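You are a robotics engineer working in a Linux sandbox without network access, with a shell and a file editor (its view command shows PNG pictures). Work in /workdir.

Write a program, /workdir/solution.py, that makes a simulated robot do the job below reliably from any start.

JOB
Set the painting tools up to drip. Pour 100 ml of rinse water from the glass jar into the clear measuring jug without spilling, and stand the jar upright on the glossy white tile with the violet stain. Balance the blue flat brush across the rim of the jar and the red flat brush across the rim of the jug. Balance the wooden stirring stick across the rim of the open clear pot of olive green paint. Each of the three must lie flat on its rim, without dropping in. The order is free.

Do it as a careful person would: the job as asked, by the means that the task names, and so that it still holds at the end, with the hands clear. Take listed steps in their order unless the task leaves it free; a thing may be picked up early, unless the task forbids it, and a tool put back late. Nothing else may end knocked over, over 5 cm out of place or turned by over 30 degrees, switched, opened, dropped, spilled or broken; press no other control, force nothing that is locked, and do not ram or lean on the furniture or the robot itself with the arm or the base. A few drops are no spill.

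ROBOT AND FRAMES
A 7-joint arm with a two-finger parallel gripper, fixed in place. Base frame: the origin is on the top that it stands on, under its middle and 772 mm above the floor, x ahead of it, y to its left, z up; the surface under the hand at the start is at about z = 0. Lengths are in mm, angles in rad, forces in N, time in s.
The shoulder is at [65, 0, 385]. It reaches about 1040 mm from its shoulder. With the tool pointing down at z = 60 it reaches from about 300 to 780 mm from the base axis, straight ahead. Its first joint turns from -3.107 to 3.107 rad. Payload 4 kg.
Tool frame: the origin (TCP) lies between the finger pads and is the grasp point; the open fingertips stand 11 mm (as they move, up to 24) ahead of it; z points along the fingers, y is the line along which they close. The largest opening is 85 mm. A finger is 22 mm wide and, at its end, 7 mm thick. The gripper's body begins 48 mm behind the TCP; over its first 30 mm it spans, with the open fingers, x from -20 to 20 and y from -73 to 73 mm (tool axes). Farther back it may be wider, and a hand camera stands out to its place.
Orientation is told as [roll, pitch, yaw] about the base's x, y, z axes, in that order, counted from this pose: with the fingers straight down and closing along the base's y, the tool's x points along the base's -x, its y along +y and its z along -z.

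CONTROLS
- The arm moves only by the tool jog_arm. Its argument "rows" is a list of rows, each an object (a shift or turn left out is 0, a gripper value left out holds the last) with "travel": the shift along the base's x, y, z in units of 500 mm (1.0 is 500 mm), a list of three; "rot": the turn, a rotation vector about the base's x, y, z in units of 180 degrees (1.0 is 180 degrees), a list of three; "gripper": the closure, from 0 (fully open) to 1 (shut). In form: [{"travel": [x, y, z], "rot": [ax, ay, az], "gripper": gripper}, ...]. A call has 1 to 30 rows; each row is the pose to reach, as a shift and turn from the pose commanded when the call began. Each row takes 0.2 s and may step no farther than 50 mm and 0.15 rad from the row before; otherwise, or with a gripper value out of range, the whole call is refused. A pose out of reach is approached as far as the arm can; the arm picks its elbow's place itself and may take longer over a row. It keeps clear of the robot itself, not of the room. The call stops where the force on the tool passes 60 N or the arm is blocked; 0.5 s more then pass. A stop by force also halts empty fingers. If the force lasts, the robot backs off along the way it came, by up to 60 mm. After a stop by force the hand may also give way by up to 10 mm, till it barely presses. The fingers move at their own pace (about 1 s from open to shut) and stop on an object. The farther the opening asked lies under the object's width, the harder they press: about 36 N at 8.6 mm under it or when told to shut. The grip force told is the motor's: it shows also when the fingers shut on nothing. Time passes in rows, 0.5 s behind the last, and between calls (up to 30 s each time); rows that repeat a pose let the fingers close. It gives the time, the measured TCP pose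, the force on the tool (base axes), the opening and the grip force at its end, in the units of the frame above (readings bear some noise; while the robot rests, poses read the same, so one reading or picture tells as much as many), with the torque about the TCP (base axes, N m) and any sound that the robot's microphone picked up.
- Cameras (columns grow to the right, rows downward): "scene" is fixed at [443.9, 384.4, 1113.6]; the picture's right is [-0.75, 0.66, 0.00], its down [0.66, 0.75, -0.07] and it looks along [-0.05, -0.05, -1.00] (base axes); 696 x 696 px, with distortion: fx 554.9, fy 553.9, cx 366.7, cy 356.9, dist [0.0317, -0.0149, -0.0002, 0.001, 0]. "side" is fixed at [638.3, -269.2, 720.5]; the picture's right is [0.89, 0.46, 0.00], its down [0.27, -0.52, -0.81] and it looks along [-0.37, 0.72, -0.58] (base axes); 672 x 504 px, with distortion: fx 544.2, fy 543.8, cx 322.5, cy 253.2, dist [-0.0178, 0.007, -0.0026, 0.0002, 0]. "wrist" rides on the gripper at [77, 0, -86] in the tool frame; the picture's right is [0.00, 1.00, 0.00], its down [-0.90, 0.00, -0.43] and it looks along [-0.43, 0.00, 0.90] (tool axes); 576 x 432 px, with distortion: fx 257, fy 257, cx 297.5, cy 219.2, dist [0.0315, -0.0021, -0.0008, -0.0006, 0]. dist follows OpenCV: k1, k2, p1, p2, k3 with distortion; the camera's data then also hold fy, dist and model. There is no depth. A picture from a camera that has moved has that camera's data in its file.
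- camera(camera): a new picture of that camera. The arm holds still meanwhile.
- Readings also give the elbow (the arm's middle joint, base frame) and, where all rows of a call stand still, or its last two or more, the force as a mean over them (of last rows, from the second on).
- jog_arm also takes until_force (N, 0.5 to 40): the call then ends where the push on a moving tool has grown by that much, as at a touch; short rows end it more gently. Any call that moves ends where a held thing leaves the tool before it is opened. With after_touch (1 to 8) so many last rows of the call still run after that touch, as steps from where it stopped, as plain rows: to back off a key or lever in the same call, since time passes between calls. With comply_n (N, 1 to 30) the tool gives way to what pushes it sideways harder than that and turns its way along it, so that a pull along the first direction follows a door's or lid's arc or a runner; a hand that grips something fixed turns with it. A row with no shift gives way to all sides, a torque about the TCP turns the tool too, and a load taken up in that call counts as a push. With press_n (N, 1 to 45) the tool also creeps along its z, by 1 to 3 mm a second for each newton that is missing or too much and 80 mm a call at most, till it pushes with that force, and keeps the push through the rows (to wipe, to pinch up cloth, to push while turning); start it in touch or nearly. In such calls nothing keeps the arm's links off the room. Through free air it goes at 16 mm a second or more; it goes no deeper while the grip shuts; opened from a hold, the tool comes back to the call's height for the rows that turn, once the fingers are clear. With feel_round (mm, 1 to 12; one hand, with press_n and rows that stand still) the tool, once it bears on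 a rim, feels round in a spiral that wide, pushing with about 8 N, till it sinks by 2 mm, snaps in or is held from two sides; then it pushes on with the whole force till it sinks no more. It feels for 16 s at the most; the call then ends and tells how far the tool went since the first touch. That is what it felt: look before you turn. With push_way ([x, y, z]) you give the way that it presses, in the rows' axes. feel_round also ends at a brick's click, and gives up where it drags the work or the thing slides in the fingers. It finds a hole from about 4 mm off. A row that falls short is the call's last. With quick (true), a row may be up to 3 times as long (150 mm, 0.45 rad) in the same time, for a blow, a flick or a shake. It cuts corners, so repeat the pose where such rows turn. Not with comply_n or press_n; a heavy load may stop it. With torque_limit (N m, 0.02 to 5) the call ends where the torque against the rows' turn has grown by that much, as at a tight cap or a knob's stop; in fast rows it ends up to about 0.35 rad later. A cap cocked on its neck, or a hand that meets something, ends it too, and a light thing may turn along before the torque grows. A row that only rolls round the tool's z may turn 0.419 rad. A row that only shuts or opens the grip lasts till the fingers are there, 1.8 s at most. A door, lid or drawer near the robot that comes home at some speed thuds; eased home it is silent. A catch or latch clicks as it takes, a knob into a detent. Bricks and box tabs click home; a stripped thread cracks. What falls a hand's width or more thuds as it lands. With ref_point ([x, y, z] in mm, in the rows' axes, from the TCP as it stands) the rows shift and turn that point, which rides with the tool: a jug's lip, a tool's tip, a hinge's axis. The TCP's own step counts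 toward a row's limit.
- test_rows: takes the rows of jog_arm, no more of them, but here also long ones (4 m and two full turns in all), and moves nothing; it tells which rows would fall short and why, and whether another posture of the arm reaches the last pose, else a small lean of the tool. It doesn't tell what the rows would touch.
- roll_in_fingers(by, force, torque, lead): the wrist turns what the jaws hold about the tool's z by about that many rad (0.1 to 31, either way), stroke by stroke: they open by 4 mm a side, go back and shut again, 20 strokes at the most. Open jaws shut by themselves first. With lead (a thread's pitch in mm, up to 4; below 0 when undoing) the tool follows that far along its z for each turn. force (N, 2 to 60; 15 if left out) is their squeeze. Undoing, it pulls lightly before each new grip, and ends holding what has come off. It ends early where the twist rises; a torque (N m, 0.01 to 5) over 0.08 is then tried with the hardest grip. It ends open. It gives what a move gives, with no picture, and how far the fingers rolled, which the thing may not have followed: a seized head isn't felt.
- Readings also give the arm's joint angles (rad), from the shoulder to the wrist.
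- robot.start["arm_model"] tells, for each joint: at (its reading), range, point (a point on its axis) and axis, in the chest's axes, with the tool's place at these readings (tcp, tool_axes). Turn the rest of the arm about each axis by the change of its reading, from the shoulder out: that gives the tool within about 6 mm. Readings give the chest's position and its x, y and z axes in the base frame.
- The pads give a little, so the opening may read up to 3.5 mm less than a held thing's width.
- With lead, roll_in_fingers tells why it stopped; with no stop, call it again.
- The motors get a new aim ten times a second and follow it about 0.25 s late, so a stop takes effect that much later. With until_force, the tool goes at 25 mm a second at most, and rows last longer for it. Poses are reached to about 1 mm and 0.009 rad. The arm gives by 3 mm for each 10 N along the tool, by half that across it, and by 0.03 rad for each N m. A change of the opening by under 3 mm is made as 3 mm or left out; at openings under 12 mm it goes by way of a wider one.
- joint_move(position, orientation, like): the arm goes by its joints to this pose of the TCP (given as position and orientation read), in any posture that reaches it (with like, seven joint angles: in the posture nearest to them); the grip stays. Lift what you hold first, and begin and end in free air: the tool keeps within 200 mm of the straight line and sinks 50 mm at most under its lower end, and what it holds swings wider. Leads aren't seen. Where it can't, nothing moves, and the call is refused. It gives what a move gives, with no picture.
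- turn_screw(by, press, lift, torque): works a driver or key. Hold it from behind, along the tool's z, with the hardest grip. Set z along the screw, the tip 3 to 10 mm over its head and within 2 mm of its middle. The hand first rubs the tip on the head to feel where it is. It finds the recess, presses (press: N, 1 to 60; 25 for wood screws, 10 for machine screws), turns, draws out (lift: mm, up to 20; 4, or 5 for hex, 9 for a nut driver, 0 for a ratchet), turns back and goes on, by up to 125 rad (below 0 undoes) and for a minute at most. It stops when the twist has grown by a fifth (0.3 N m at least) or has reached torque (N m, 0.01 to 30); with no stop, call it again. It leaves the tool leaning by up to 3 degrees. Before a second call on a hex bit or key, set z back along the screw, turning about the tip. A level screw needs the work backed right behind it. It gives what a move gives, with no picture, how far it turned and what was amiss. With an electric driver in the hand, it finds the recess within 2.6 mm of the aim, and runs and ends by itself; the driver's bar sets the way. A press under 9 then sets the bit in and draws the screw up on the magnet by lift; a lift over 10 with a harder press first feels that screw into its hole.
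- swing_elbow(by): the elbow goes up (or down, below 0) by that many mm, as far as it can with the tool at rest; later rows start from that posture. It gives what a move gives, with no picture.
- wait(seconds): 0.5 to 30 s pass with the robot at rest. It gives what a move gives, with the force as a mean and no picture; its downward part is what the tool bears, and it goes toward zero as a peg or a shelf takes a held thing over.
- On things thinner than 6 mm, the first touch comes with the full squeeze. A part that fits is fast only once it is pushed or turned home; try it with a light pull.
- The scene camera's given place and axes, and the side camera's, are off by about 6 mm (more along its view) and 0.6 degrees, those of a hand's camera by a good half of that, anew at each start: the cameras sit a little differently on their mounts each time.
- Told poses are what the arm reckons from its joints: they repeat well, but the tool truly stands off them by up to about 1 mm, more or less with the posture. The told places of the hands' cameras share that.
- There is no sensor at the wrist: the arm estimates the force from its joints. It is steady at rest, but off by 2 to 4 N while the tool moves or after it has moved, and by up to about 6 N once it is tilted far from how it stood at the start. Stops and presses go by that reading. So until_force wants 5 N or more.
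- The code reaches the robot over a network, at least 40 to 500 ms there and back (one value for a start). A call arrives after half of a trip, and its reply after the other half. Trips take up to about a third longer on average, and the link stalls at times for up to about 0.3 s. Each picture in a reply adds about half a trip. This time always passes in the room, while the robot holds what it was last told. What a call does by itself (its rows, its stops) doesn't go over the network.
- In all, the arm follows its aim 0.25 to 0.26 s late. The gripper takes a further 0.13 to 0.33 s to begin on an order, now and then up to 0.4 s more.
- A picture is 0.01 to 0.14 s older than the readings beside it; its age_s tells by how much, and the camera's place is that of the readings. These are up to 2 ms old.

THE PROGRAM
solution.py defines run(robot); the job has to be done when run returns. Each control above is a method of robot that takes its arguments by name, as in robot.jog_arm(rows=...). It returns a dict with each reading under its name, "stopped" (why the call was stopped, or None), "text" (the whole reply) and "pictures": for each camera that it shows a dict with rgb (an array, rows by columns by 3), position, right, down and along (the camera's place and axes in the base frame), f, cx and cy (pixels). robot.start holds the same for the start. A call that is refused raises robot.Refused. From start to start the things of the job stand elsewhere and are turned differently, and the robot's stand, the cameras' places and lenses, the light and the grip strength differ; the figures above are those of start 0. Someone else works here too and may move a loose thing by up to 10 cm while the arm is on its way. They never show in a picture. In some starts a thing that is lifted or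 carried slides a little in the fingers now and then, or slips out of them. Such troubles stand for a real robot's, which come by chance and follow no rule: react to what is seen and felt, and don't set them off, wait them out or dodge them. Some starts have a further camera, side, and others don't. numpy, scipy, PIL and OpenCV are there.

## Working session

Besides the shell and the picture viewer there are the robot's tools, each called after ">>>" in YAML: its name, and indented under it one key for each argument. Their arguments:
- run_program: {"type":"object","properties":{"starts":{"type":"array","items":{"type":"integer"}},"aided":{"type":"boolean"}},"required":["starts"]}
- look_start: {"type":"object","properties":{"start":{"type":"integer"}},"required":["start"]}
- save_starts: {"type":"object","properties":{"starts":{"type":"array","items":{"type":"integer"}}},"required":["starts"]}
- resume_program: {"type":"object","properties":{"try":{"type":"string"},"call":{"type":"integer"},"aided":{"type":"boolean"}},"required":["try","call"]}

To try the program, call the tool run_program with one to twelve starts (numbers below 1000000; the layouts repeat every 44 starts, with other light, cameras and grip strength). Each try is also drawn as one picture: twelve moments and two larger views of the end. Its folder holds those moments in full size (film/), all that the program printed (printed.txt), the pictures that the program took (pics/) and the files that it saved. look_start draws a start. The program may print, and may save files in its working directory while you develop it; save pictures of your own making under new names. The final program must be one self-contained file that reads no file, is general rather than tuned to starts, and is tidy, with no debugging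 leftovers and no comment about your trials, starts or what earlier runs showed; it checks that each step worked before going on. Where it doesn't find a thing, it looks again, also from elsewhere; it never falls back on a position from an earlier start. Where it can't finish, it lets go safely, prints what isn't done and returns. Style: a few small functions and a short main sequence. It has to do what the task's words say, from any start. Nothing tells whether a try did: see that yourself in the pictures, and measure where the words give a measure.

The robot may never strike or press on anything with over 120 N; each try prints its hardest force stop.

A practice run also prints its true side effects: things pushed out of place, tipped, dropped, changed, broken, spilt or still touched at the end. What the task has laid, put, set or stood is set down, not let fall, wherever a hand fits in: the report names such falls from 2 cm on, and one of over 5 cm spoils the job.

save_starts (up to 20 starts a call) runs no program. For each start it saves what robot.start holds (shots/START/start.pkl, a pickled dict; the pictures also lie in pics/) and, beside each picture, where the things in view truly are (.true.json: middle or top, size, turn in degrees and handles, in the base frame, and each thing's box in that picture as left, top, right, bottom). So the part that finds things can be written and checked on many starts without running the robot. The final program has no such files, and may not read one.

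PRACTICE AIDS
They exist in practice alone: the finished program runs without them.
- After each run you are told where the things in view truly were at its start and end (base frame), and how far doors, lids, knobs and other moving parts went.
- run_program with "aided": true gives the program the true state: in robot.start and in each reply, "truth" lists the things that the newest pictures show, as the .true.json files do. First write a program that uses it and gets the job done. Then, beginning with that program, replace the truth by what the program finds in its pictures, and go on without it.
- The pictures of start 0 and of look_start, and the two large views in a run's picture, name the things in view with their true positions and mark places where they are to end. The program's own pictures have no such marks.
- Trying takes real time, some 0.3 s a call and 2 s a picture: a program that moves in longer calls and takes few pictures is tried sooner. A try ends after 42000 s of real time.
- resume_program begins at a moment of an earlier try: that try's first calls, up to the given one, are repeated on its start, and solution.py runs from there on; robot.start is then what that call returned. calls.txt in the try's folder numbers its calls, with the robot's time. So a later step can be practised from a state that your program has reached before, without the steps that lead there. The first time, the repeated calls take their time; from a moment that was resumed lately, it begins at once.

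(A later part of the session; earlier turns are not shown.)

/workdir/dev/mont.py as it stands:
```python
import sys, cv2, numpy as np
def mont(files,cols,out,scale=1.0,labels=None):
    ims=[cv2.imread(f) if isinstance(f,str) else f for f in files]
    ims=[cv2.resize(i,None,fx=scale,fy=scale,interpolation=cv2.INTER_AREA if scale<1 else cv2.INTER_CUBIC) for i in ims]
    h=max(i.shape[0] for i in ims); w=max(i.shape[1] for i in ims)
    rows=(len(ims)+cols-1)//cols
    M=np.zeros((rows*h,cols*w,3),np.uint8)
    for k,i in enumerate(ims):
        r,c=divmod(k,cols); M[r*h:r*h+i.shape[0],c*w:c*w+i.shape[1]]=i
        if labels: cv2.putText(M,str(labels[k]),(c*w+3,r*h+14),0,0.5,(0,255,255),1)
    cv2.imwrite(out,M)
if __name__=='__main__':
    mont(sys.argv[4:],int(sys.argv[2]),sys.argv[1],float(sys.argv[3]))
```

View /workdir/view/a.png

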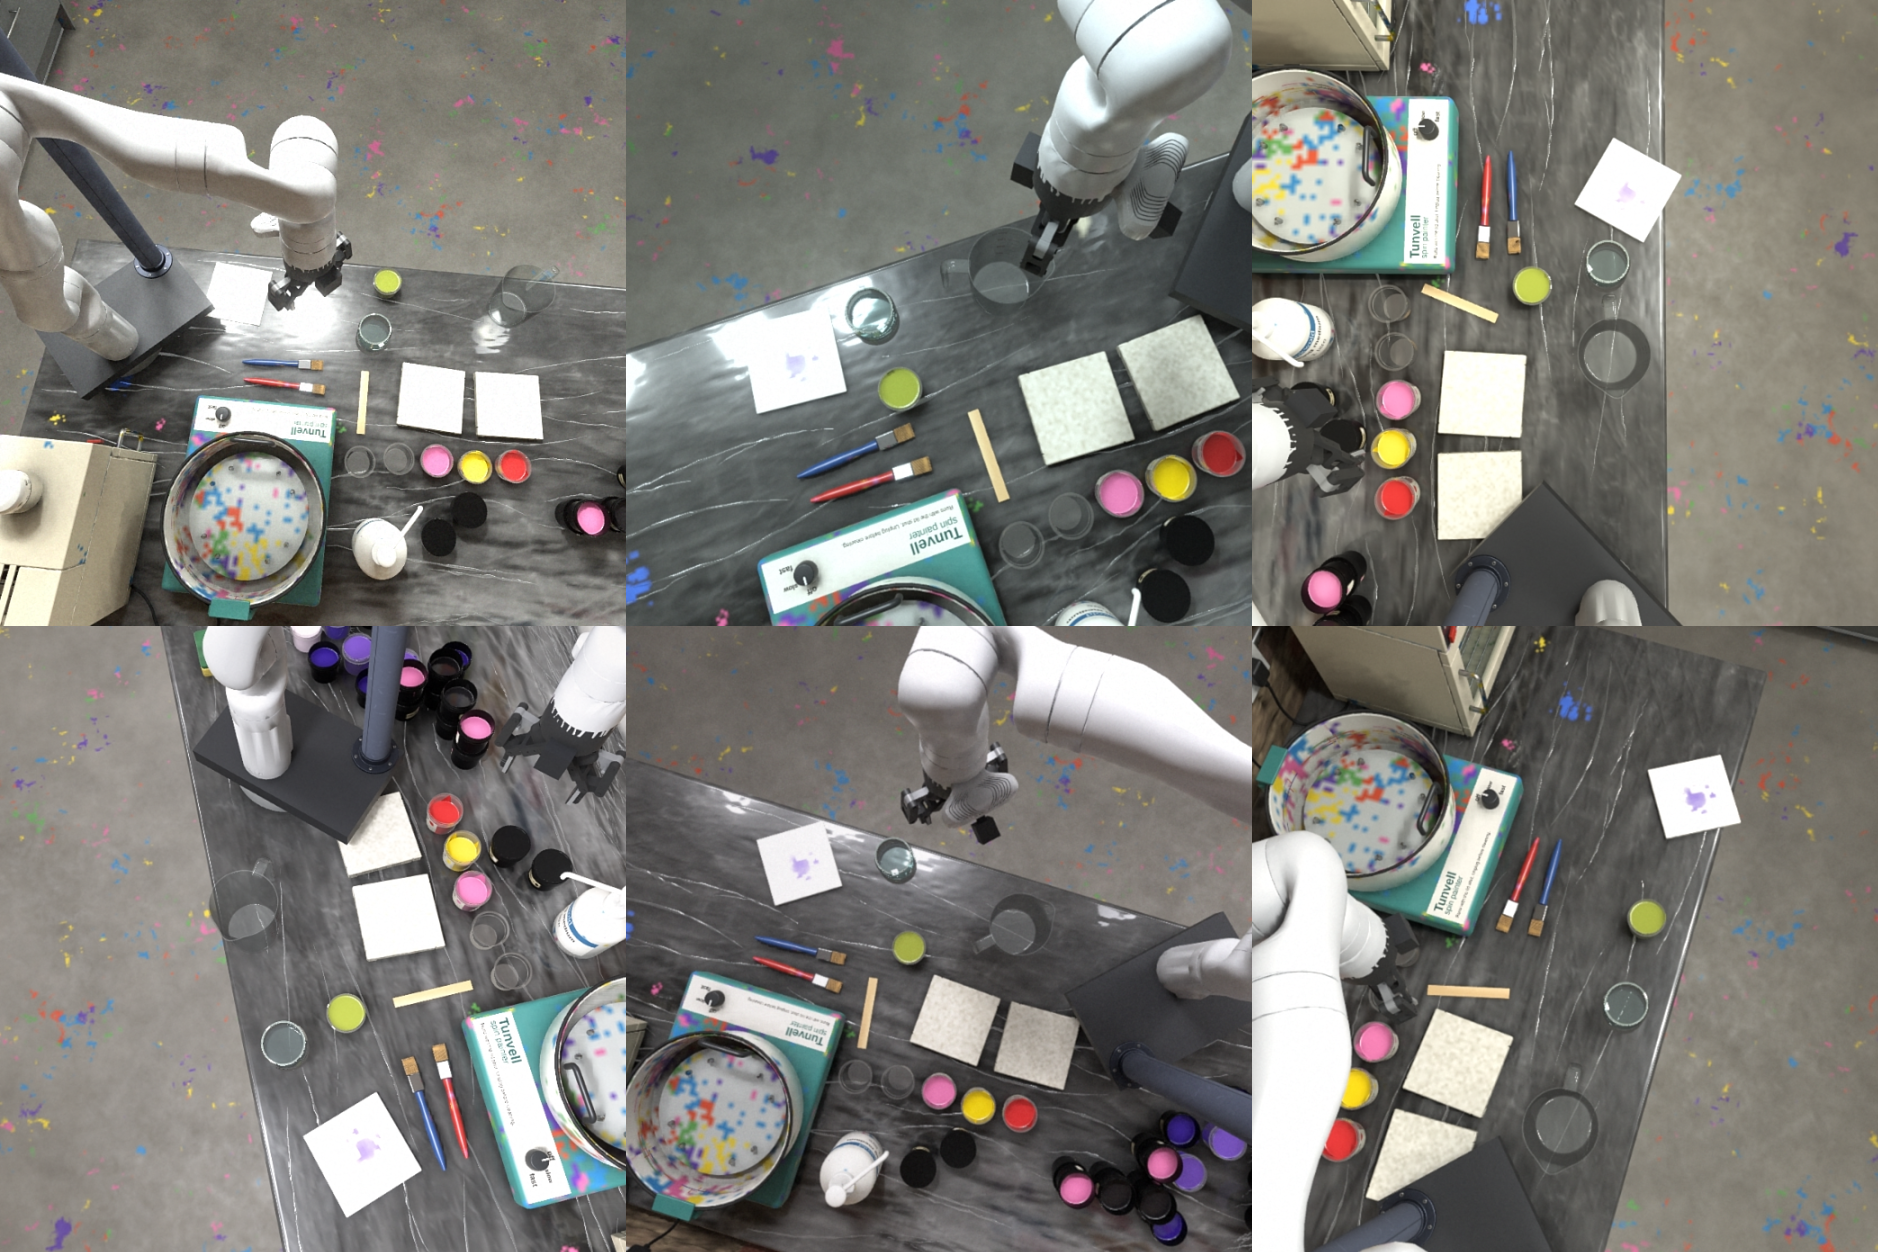

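```bash
cd /workdir; python3 dev/mont.py view/a.png 3 0.95 shots/{1,2,3,4,5,6,7,20,23}/pics/000_side.png; python3 dev/mont.py view/b.png 3 1 shots/{1,2,3,5,7,10,11,20,23}/pics/000_wrist.png
```

```text
(no output)
```

View /workdir/view/a.png

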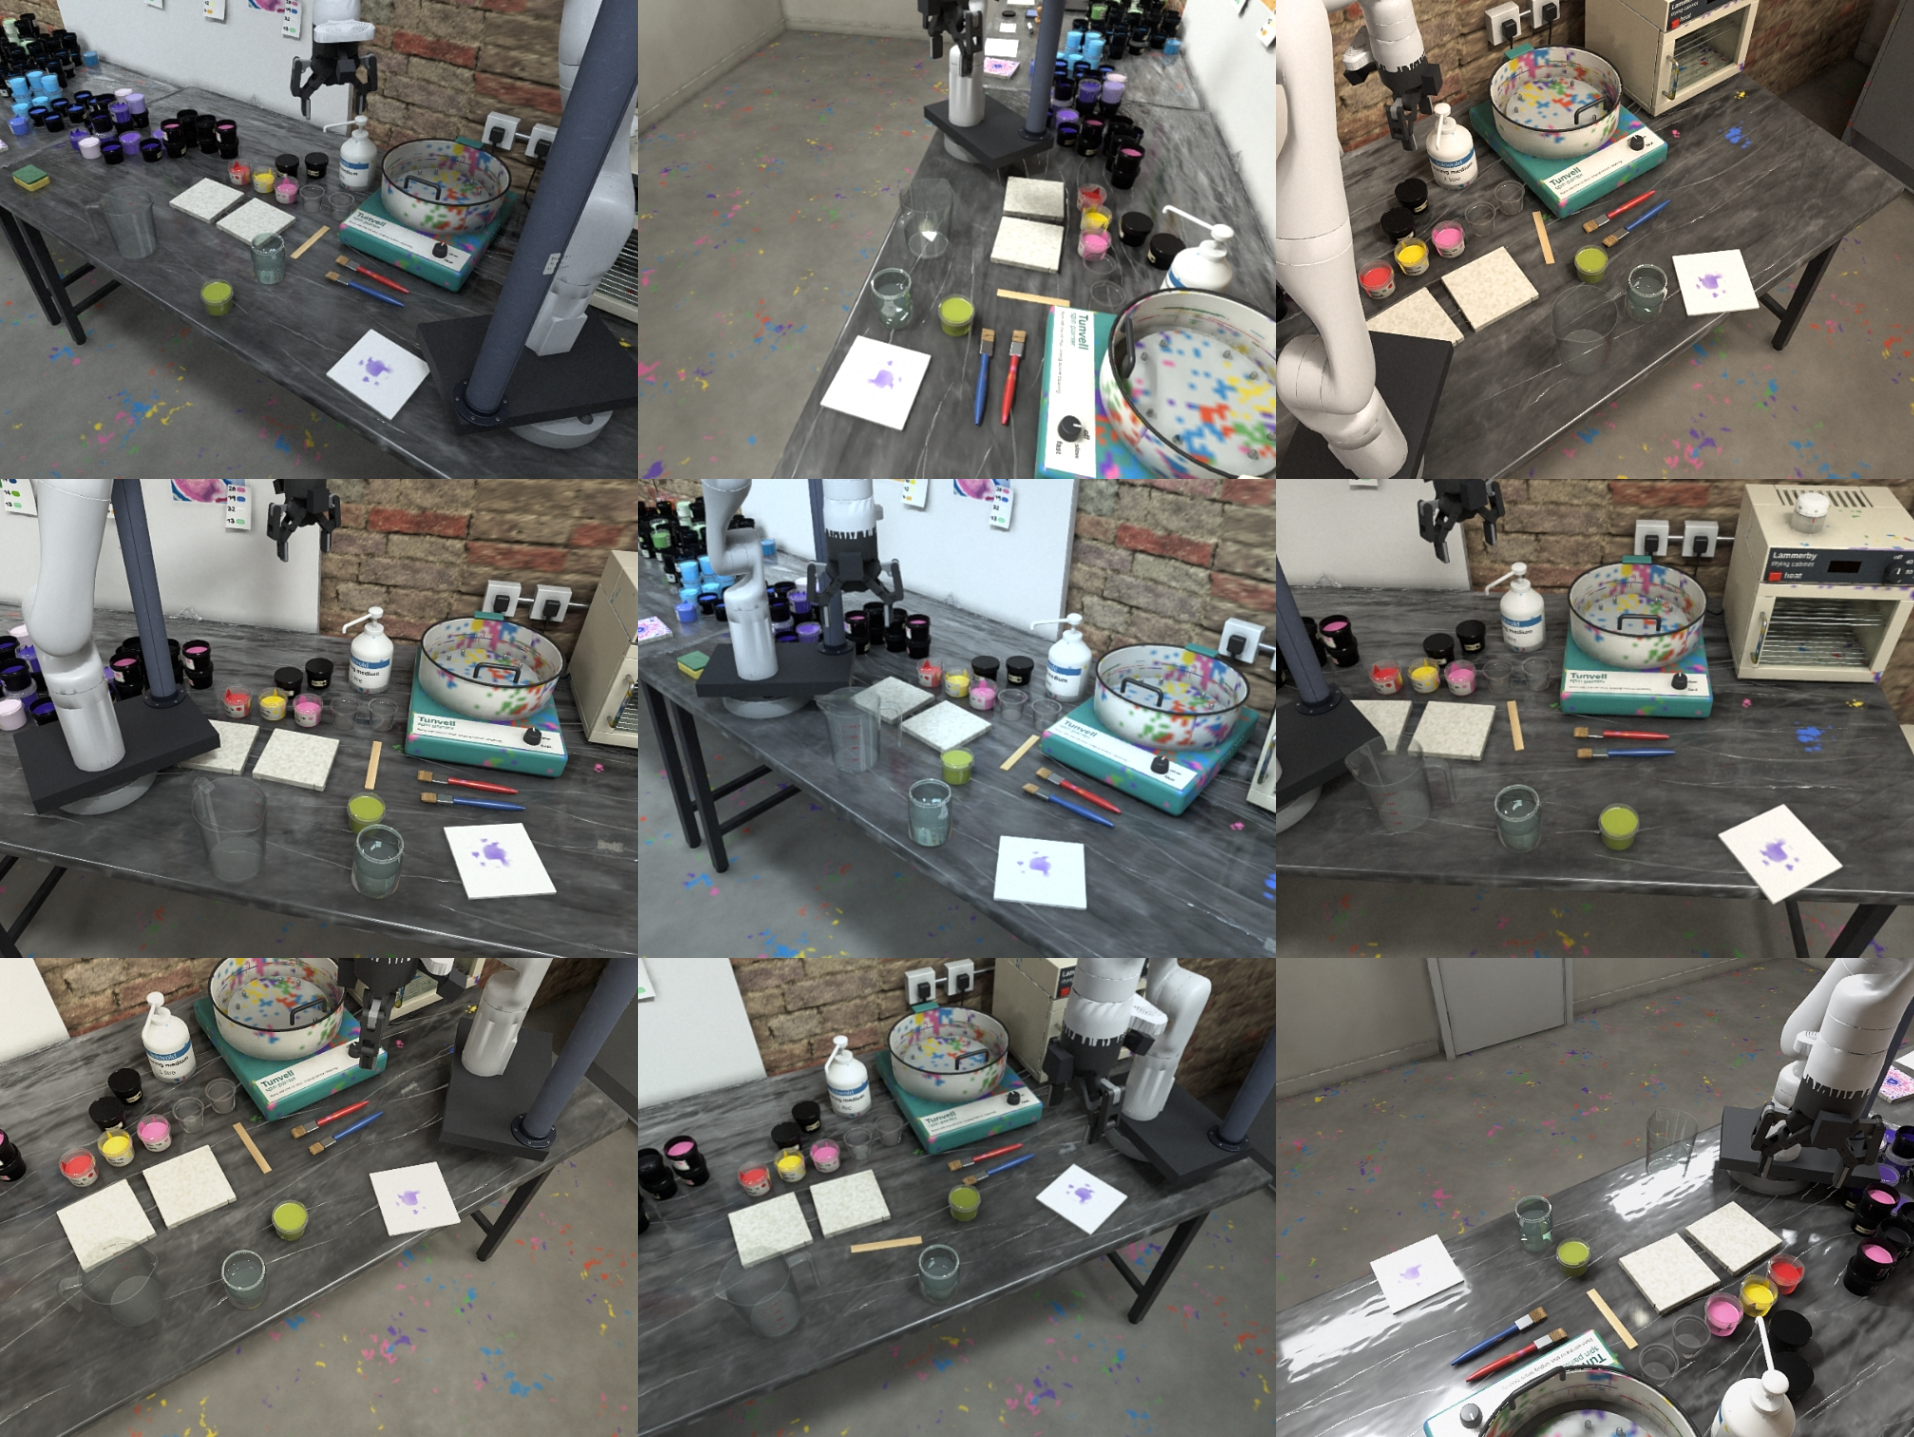

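View /workdir/view/b.png

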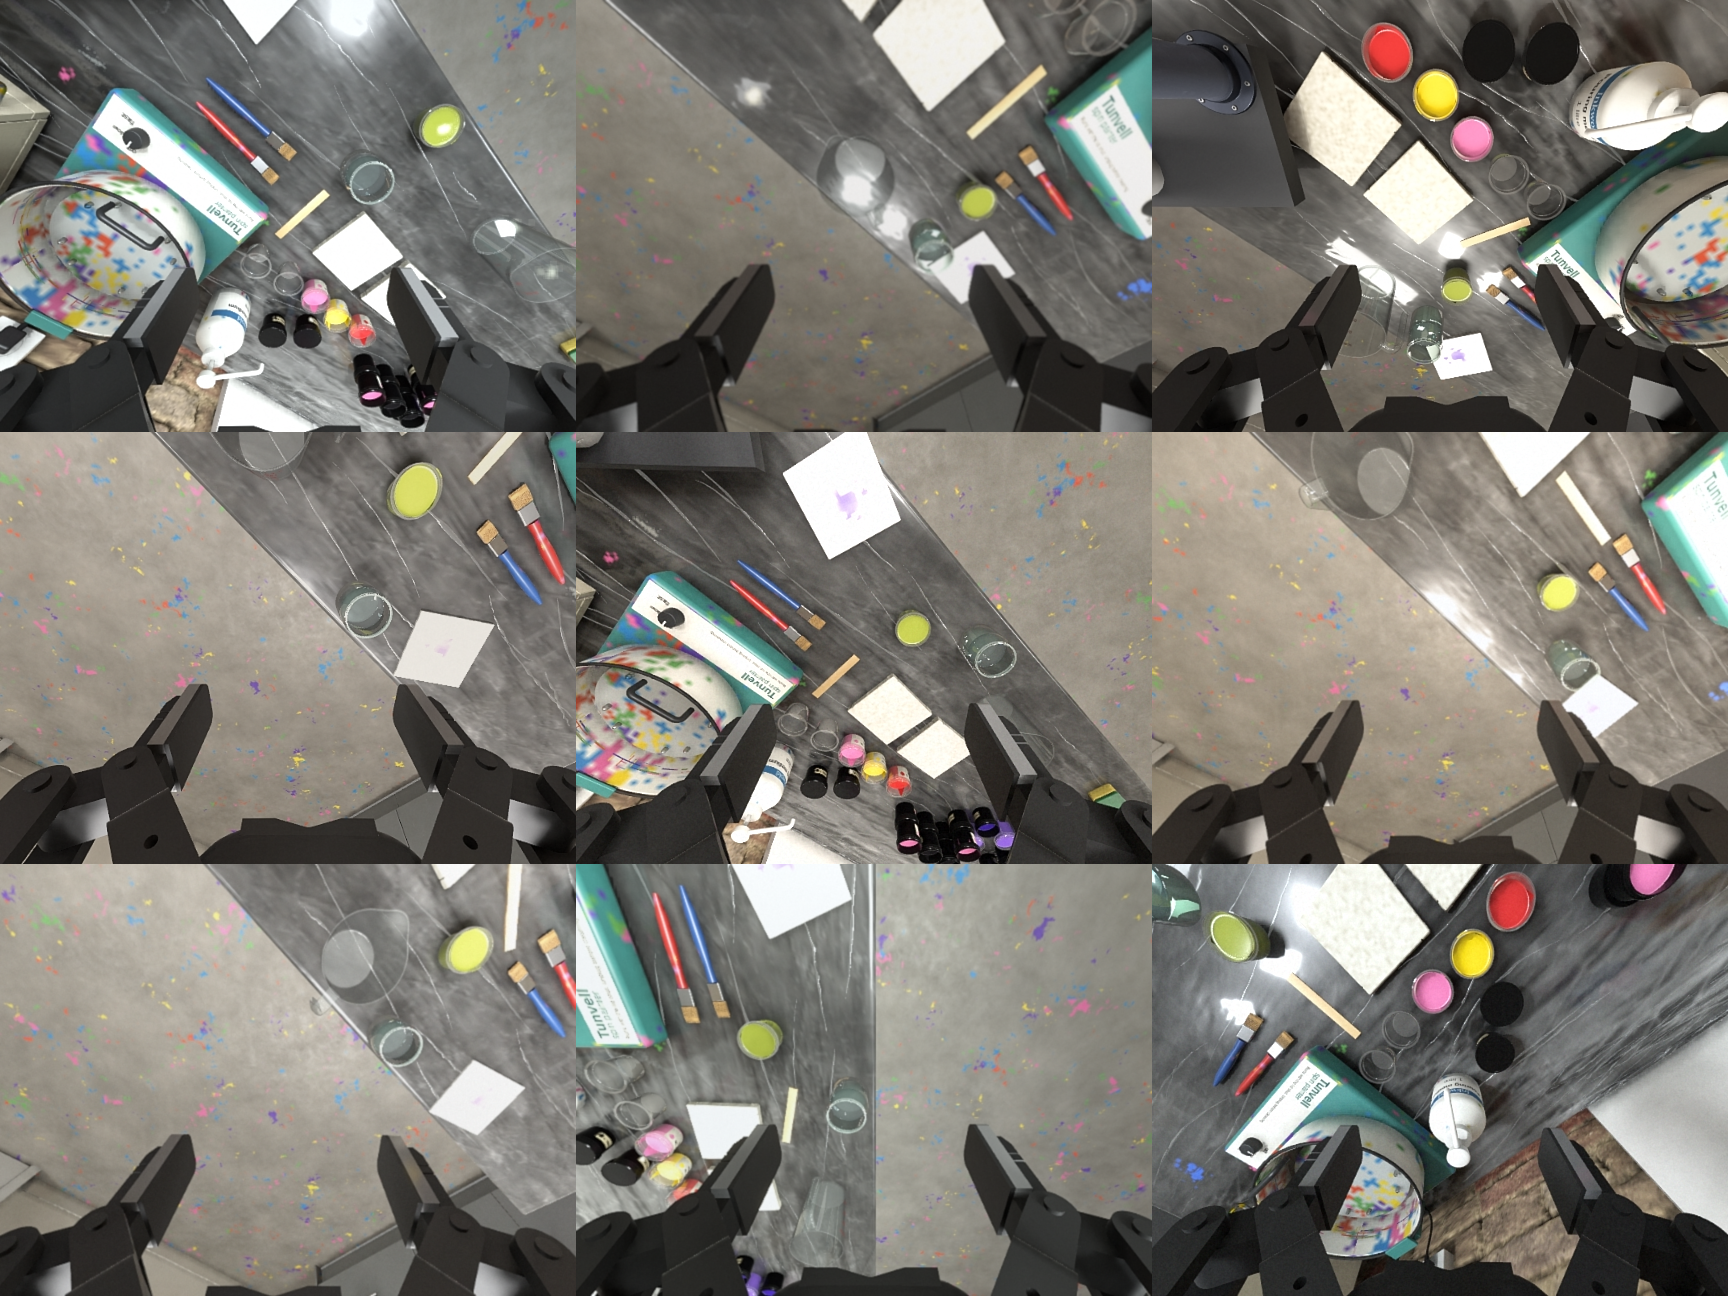

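```bash
cd /workdir; cat > dev/crops.py <<'E'
import json, cv2, numpy as np, sys
sys.path.insert(0,'dev')
from mont import mont
ims=[]
for name in ['rinse jar','measuring jug','flat brush']:
  for s in [3,4,5,6,9,12]:
    th=json.load(open(f'shots/{s}/pics/000_side.true.json'))['things']
    im=cv2.imread(f'shots/{s}/pics/000_side.png')
    for t in th:
        if t['name']==name:
            l,tp,r,b=t['box']; cx,cy=(l+r)//2,(tp+b)//2; h=max(r-l,b-tp)//2+8
            c=cv2.getRectSubPix(im,(2*h,2*h),(cx,cy))
            ims.append(cv2.resize(c,(320,320),interpolation=cv2.INTER_CUBIC)); break
mont(ims,6,'view/a.png')
E
python3 dev/crops.py; python3 - <<'E'
import pickle,numpy as np
for s in [0,1,19,23,38,52]:
    st=pickle.load(open(f'/workdir/shots/{s}/start.pkl','rb'))
    print(s,st['joint angles'],st['orientation'],st['chest position'],st['chest axes'],st['arm_model']['point'][:2], st['pictures']['scene']['f'])
E
```

```text
0 [1.501, 0.367, -0.099, 1.431, 0.037, 1.344, 1.539] [0.0, 0.0, 0.0] [0.1, -0.1, 384.9] [[1.0, -0.0002, 0.0], [0.0002, 1.0, 0.0], [0.0, 0.0, 1.0]] [[60.0, 0.0, -128.3], [65.4, -0.4, 0.0]] 554.9
1 [0.939, 0.325, 0.103, 1.372, -0.033, 1.447, 2.304] [0.0, 0.0, 0.0] [0.1, 0.0, 384.7] [[1.0, 0.0002, 0.0], [-0.0002, 1.0, 0.0], [0.0, 0.0, 1.0]] [[60.0, 0.0, -128.3], [64.3, -3.2, 0.0]] 544.9
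19 [0.766, 0.457, -0.021, 1.189, 0.009, 1.496, 2.356] [0.0, 0.0, 0.0] [0.0, -0.2, 384.9] [[1.0, -0.0002, 0.0], [0.0002, 1.0, 0.0], [0.0, 0.0, 1.0]] [[60.0, 0.0, -128.3], [63.7, -3.9, 0.0]] 914.2
23 [0.401, 0.461, 0.883, 1.374, -0.353, 1.468, -2.679] [0.0, 0.0, 0.0] [-0.1, 0.0, 384.8] [[1.0, 0.0004, 0.0], [-0.0004, 1.0, 0.0], [0.0, 0.0, 1.0]] [[60.0, 0.0, -128.3], [62.1, -4.9, 0.0]] 537.1
38 [1.47, 0.136, -0.017, 1.607, 0.002, 1.4, 1.655] [0.0, 0.0, -0.002] [-0.0, 0.1, 384.7] [[1.0, -0.0002, 0.0], [0.0002, 1.0, 0.0], [0.0, 0.0, 1.0]] [[60.0, 0.0, -128.3], [65.3, -0.5, 0.0]] 967.7
52 [-0.065, 0.525, -0.733, 1.255, 0.344, 1.485, 2.513] [0.0, -0.001, 0.0] [0.1, 0.1, 384.9] [[1.0, 0.0, 0.0], [0.0, 1.0, 0.0], [0.0, 0.0, 1.0]] [[60.0, 0.0, -128.3], [59.7, -5.4, 0.0]] 770.1
```

View /workdir/view/a.png

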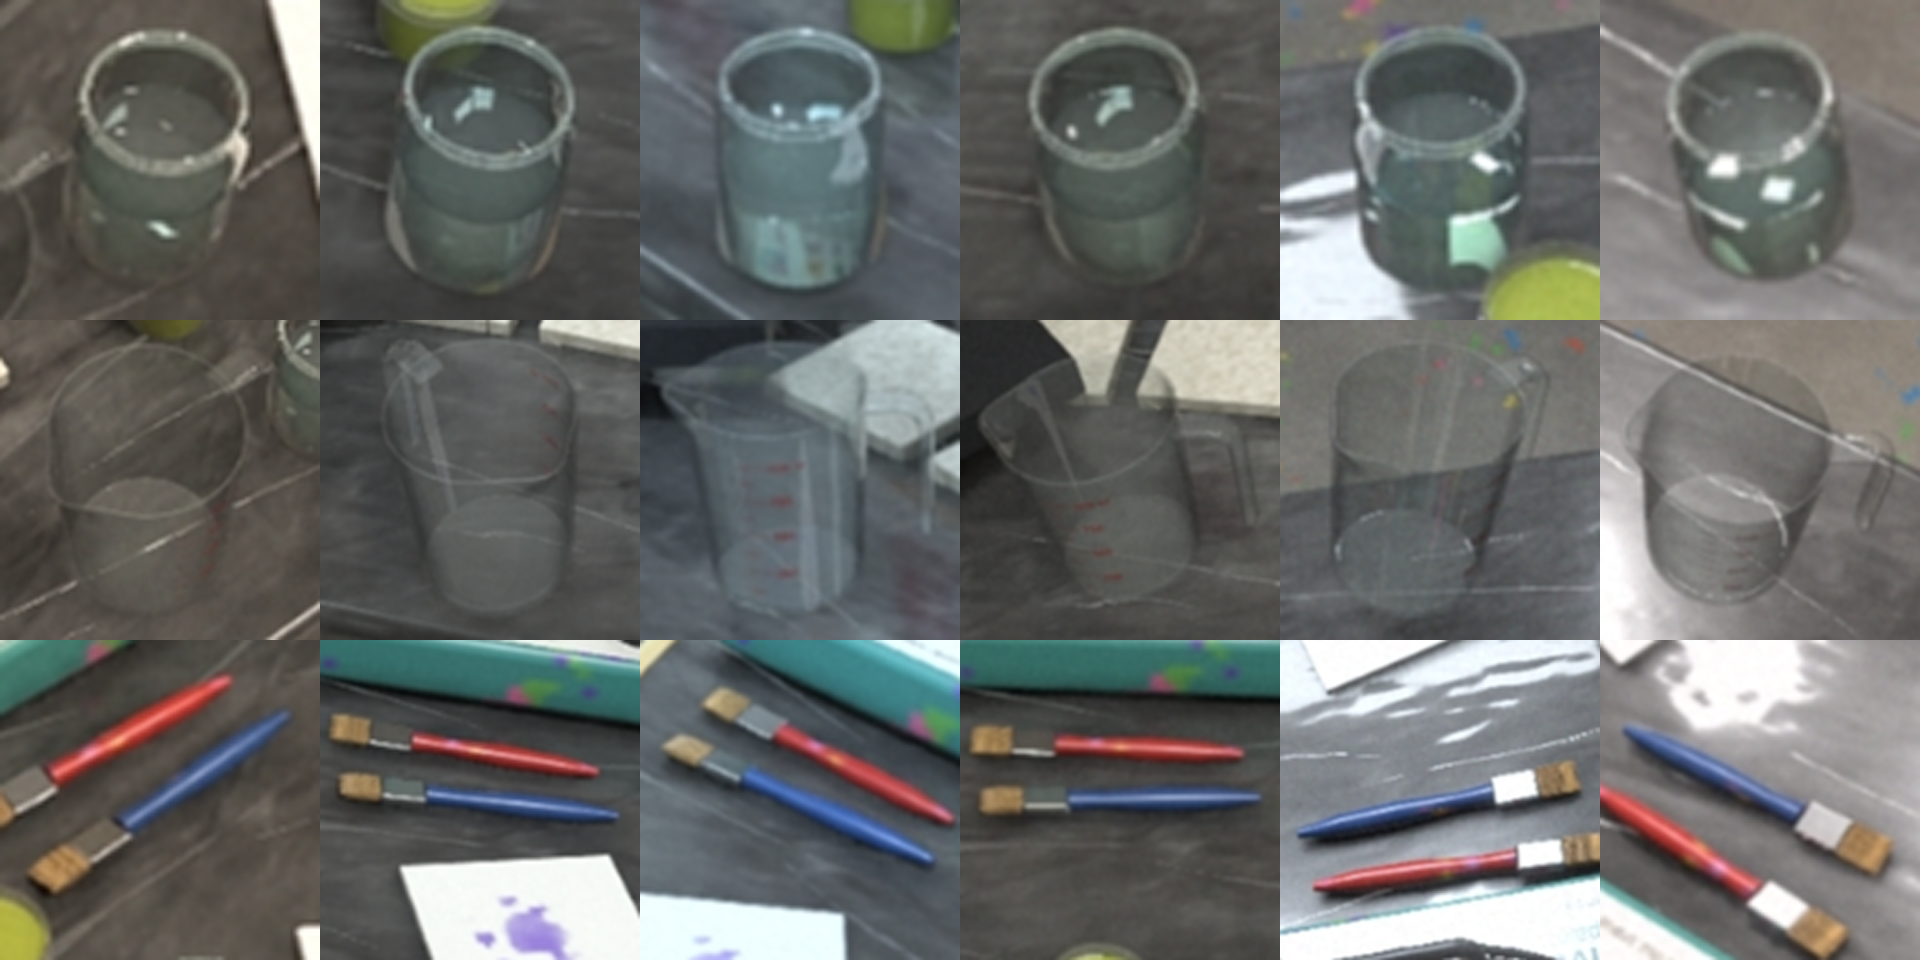

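```bash
cd /workdir; cat > dev/base.py <<'E'
import numpy as np, cv2, pickle, json, time
from scipy.spatial.transform import Rotation as Rot
DOWN = np.diag([-1.0, 1.0, -1.0])
CAM = np.array([77., 0, -86])
def tool_axes(azimuth, pitch):
    """fingers point along azimuth, pitch below the level; camera on top"""
    c, s = np.cos(azimuth), np.sin(azimuth)
    z = np.array([c*np.cos(pitch), s*np.cos(pitch), -np.sin(pitch)])
    x = np.array([c*np.sin(pitch), s*np.sin(pitch), np.cos(pitch)])
    return np.column_stack([x, np.cross(z, x), z])
class Arm:
    def __init__(s, robot):
        s.r = robot; s.last = robot.start; s.log = []; s.n = 0
    @property
    def p(s): return np.array(s.last['position'], float)
    @property
    def R(s): return Rot.from_euler('xyz', s.last['orientation']).as_matrix() @ DOWN
    def rows(s, poses, grip=None):
        out = []
        for p, R in poses:
            row = {'travel': ((p - s.p)/500).tolist(), 'rot': (Rot.from_matrix(R @ s.R.T).as_rotvec()/np.pi).tolist()}
            if grip is not None: row['gripper'] = grip
            out.append(row)
        return out
    def line(s, p0, R0, p, R, step=40, turn=.12):
        rv = Rot.from_matrix(R @ R0.T).as_rotvec()
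        n = int(max(1, np.ceil(np.linalg.norm(p - p0)/step), np.ceil(np.linalg.norm(rv)/turn)))
        return [(p0 + (p - p0)*k/n, Rot.from_rotvec(rv*k/n).as_matrix() @ R0) for k in range(1, n+1)]
    def follow(s, poses, grip=None, **kw):
        for i in range(0, len(poses), 30):
            s.last = s.r.jog_arm(rows=s.rows(poses[i:i+30], grip), **kw)
            if s.last['stopped']: print('STOPPED', s.last['stopped']); break
        return s.last
    def go(s, p, R=None, step=40, turn=.12, grip=None, **kw):
        R = s.R if R is None else R
        s.follow(s.line(s.p, s.R, np.array(p, float), R, step, turn), grip, **kw)
        e = np.linalg.norm(s.p - p)
        if e > 3: print('short by', round(e, 1), s.last['text'][:300])
        return s.last
    def grip(s, g):
        s.last = s.r.jog_arm(rows=[{'gripper': g}]); return s.last
    def jmove(s, p, R, like=None):
        kw = {} if like is None else {'like': list(like)}
        s.last = s.r.joint_move(position=list(map(float, p)), orientation=Rot.from_matrix(R @ DOWN).as_euler('xyz').tolist(), **kw)
    def snap(s, cam, tag):
        r = s.r.camera(camera=cam)
        s.log.append((tag, cam, r['pictures'][cam], r.get('truth'), {k: v for k, v in s.last.items() if k not in ('pictures',)}))
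        return r
    def save(s): pickle.dump(s.log, open('log.pkl', 'wb'))
def truth(r, name): return [t for t in r['truth'] if t['name'] == name]
E
cat dev/base.py > solution.py; cat >> solution.py <<'E'
def run(robot):
    a = Arm(robot); st = robot.start
    print(st['truth'])
    jar = np.array(truth(st, 'rinse jar')[0]['centre']); jug = np.array(truth(st, 'measuring jug')[0]['centre'])
    br = np.array(truth(st, 'flat brush')[0]['centre'])
    def look(t, az, pitch, d, tag):
        R = tool_axes(az, np.radians(pitch))
        along = R @ np.array([-.43, 0, .9])
        a.go(t - along*d - R @ CAM, R)
        print(tag, a.last['joint angles'], a.last['contact_force'], list(a.last['pictures']), a.last['time'])
        a.snap('wrist', tag)
    az = np.arctan2(jar[1], jar[0]-60)
    try:
        a.go([300, 300, 400], a.R)
        print(a.last['text'])
        look(np.array([*jug[:2], 70]), az, 65, 350, 'jug top')
        look(np.array([*br[:2], 8]), az, 65, 230, 'brush top')
        look(np.array([*jar[:2], 50]), az, 65, 350, 'jar top')
        look(np.array([*jar[:2], 50]), az, 65, 230, 'jar top near')
        look(np.array([*jar[:2], 50]), az+.6, 30, 260, 'jar 30')
        look(np.array([*jar[:2], 50]), az+.6, 30, 200, 'jar 30 near')
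        print(robot.test_rows(rows=[{'travel': [0, 0, .2]}, {'travel': [2, 0, .2]}]))
        a.snap('scene', 'scene')
    finally:
        a.save()
E
```

```text
(no output)
```

>>> run_program:
  starts: [0]
  aided: true

```text
start 0: the program ran to its end; ended at 24 s after 15 calls; force stops 0; side effects: jug tipped; stir stick lies in olive pot, not on its rim; jug was pushed out of place; picture: runs/004_start0/film.png
truly, at the start (base frame, mm): rinse jar middle [416.0, 339.0, 50.0], turned -91.0 degrees; measuring jug middle [324.0, 213.0, 73.0], turned -36.0 degrees; mixing tile middle [659.0, 570.0, 4.0], turned 91.0 degrees; flat brush middle [429.0, 622.0, 8.0], turned -132.0 degrees; stirring stick middle [233.0, 530.0, 2.0], turned 135.0 degrees; pot of olive paint middle [485.0, 526.0, 27.0], turned -134.0 degrees; flat brush middle [385.0, 651.0, 8.0], turned -137.0 degrees; pouring medium pump middle [-14.0, 690.0, 200.0], slid to -0.0 (shut 0.0, open 13.0); pot of pink paint middle [28.0, 495.0, 27.0], turned 37.0 degrees; pot lid middle [-88.0, 513.0, 50.0], turned 45.0 degrees; pot of yellow paint middle [-35.0, 438.0, 27.0], turned 37.0 degrees; mixing cup middle [85.0, 559.0, 27.0], turned 45.0 degrees; canvas middle [138.0, 399.0, 9.0], turned 42.0 degrees; pot lid middle [-85.0, 601.0, 50.0], turned 55.0 degrees; pot of white paint middle [-88.0, 513.0, 27.0], turned 45.0 degrees; pot of red paint middle [-88.0, 371.0, 27.0], turned 37.0 degrees
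truly, at the end (base frame, mm): rinse jar middle [416.0, 339.0, 50.0], turned -91.0 degrees; measuring jug middle [239.0, 154.0, 48.0], turned -47.0 degrees; mixing tile middle [659.0, 570.0, 4.0], turned 91.0 degrees; flat brush middle [429.0, 622.0, 8.0], turned -132.0 degrees; stirring stick middle [233.0, 530.0, 2.0], turned 135.0 degrees; pot of olive paint middle [485.0, 526.0, 27.0], turned -134.0 degrees; flat brush middle [385.0, 651.0, 8.0], turned -137.0 degrees; canvas middle [138.0, 399.0, 9.0], turned 42.0 degrees; canvas middle [11.0, 272.0, 9.0], turned 47.0 degrees; mixing cup middle [85.0, 559.0, 27.0], turned 45.0 degrees; pot of pink paint middle [28.0, 495.0, 27.0], turned 37.0 degrees
truly, parts that move: pouring medium pump slides from 0 (shut) to 13 (open) mm: -0 at the start, -0 to -0 on the way, -0 at the end; speed dial turns from 0 (shut) to 120 (open) degrees: 0 at the start, 0 to 0 on the way, 0 at the end; spin platter turns from 0 (shut) to 360 (open) degrees: -0 at the start, -0 to -0 on the way, -0 at the end; spin painter lid turns from 0 (shut) to 98 (open) degrees: -0 at the start, -0 to -0 on the way, -0 at the end; heat switch turns from 8 (shut) to -8 (open) degrees: 8 at the start, 8 to 8 on the way, 8 at the end
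.382, 1.337, -0.944, 0.293]
elbow: [402.0, -94.0, 611.9]
joints allow a turn about the t
jar 30 [-0.253, 1.004, -0.178, 2.382, 1.337, -0.944, 0.293] [0.9, 5.2, 6.1] [] 20.6
short by 5.1 time: 22.3
position: [400.6, 262.1, 100.0]
orientation: [0.006, 1.04, -1.768]
contact_force: [1.5, 2.3, -2.0]
torque: [0.2, -0.12, 0.5]
finger_gap: 85.3
finger_force: 0.0
joint angles: [-0.155, 1.173, -0.188, 2.299, 1.185, -0.953, 0.428]
elbow: [442.0, -65.2, 549.0]
joints allow a turn about the too
jar 30 near [-0.155, 1.173, -0.188, 2.299, 1.185, -0.953, 0.428] [1.5, 2.3, -2.0] [] 22.3
{'stopped': None, 'text': 'would fall short: row 2 (row 2: joint 4 at its end (1 is at the shoulder); short by 550.0 mm and 0.0 rad; no clear posture reaches the last pose from here)', 'would fall short': 'row 2 (row 2: joint 4 at its end (1 is at the shoulder); short by 550.0 mm and 0.0 rad; no clear posture reaches the last pose from here)', 'truth': [{'name': 'rinse jar', 'centre': [416.0, 339.0, 50.0], 'size': [80.0, 80.0, 100.0], 'yaw': -91.0, 'tilt': 0, 'foot_top_z': [0.0, 100.0]}, {'name': 'measuring jug', 'centre': [239.0, 154.0, 48.0], 'size': [173.0, 120.0, 145.0], 'yaw': -47.0, 'tilt': 86, 'foot_top_z': [-49.0, 146.0], 'handles': [[293.0, 106.0, 13.0]]}, {'name': 'mixing tile', 'centre': [659.0, 570.0, 4.0], 'size': [150.0, 150.0, 8.0], 'yaw': 91.0, 'tilt': 0, 'foot_top_z': [0.0, 8.0]}, {'name': 'flat brush', 'centre': [429.0, 622.0, 8.0], 'size': [194.0, 24.0, 17.0], 'yaw': -132.0, 'tilt': 9, 'foot_top_z': [-4.0, 20.0]}, {'name': 'stirring stick', 'centre': [233.0, 530.0, 2.0], 'size': [150.0, 18.0, 3.0], 'yaw': 135.0, 'tilt': 0, 'foot_top_z': [0.0, 3.0]}, {'name': 'pot of olive paint', 'centre': [485.0, 526.0, 27.0], 'size': [68.0, 68.0, 54.0], 'yaw': -134.0, 'tilt': 0, 'foot_top_z': [0.0, 54.0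]}, {'name': 'flat brush', 'centre': [385.0, 651.0, 8.0], 'size': [194.0, 24.0, 17.0], 'yaw': -137.0, 'tilt': 9, 'foot_top_z': [-4.0, 20.0]}, {'name': 'canvas', 'centre': [138.0, 399.0, 9.0], 'size': [150.0, 150.0, 17.0], 'yaw': 42.0, 'tilt': 0, 'foot_top_z': [0.0, 17.0]}, {'name': 'canvas', 'centre': [11.0, 272.0, 9.0], 'size': [150.0, 150.0, 17.0], 'yaw': 47.0, 'tilt': 0, 'foot_top_z': [0.0, 17.0]}, {'name': 'mixing cup', 'centre': [85.0, 559.0, 27.0], 'size': [64.0, 64.0, 54.0], 'yaw': 45.0, 'tilt': 0, 'foot_top_z': [0.0, 54.0]}, {'name': 'pot of pink paint', 'centre': [28.0, 495.0, 27.0], 'size': [68.0, 68.0, 54.0], 'yaw': 37.0, 'tilt': 0, 'foot_top_z': [0.0, 54.0]}], 'pictures': {}}
```

```bash
cd /workdir; ls -R runs/004_start0 | head -40; grep -v "^\[{" runs/004_start0/printed.txt | cut -c1-300 | head -40; cat runs/004_start0/calls.txt | cut -c1-200; python3 dev/mont.py view/a.png 3 1.1 runs/004_start0/pics/*wrist.png
```

```text
runs/004_start0:
calls.txt
film
film.png
log.pkl
pics
printed.txt
solution.py

runs/004_start0/film:
00_0s.png
01_0s.png
02_7s.png
03_7s.png
04_16s.png
05_16s.png
06_21s.png
07_21s.png
08_23s.png
09_23s.png
10_24s.png
11_24s.png

runs/004_start0/pics:
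000_scene.json
000_scene.png
000_side.json
000_side.png
000_wrist.json
000_wrist.png
004_wrist.json
004_wrist.png
006_wrist.json
006_wrist.png
009_wrist.json
009_wrist.png
011_wrist.json
011_wrist.png
013_wrist.json
013_wrist.png
time: 2.5
position: [300.2, 299.1, 399.9]
orientation: [0.0, 0.002, -0.002]
contact_force: [-0.6, 0.3, -0.7]
torque: [-0.06, -0.23, 0.14]
finger_gap: 85.3
finger_force: 0.0
joint angles: [0.92, 0.195, 0.037, 1.658, -0.009, 1.288, 2.26]
elbow: [114.0, 62.0, 798.0]
joints allow a turn about the tool's z of: [4.887, -0.873]
chest position: [0.1, -0.1, 384.9]
chest axes: [[1.0, -0.0001, 0.0], [0.0001, 1.0, 0.0], [0.0, 0.0, 1.0]]
jug top [0.695, -0.126, 0.082, 2.445, -0.143, 0.393, 0.269] [1.3, 2.2, -1.4] [] 7.3
brush top [1.197, 0.958, 0.162, 1.388, 0.054, 0.394, -0.415] [0.4, 0.8, -2.2] [] 11.7
jar top [0.716, 0.265, -0.052, 2.093, 0.047, 0.351, -0.04] [1.2, 2.1, -1.2] [] 15.6
jar top near [0.766, 0.548, 0.009, 2.238, 0.073, -0.08, -0.07] [1.3, 1.1, 0.1] [] 17.6
short by 5.4 time: 20.6
position: [392.1, 233.1, 158.9]
orientation: [-0.019, 1.059, -1.801]
contact_force: [0.9, 5.2, 6.1]
torque: [0.14, 0.58, 0.13]
finger_gap: 85.3
finger_force: 0.2
joint angles: [-0.253, 1.004, -0.178, 2.382, 1.337, -0.944, 0.293]
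elbow: [402.0, -94.0, 611.9]
joints allow a turn about the t
jar 30 [-0.253, 1.004, -0.178, 2.382, 1.337, -0.944, 0.293] [0.9, 5.2, 6.1] [] 20.6
short by 5.1 time: 22.3
position: [400.6, 262.1, 100.0]
orientation: [0.006, 1.04, -1.768]
contact_force: [1.5, 2.3, -2.0]
torque: [0.2, -0.12, 0.5]
finger_gap: 85.3
finger_force: 0.0
joint angles: [-0.155, 1.173, -0.188, 2.299, 1.185, -0.953, 0.428]
elbow: [442.0, -65.2, 549.0]
joints allow a turn about the too
jar 30 near [-0.155, 1.173, -0.188, 2.299, 1.185, -0.953, 0.428] [1.5, 2.3, -2.0] [] 22.3
{'stopped': None, 'text': 'would fall short: row 2 (row 2: joint 4 at its end (1 is at the shoulder); short by 550.0 mm and 0.0 rad; no clear posture reaches the last pose from here)', 'would fall short': 'row 2 (row 2: joint 4 at its end (1 is at the shoulder); short by 550.0 mm and 0.0 rad; no cle
1 2.5 s jog_arm
2 7.3 s jog_arm
3 7.6 s camera
4 11.7 s jog_arm
5 12.1 s camera
6 15.6 s jog_arm
7 15.9 s camera
8 17.6 s jog_arm
9 18.0 s camera
10 20.6 s jog_arm
11 20.9 s camera
12 22.3 s jog_arm
13 22.6 s camera
14 23.1 s test_rows
15 23.4 s camera
```

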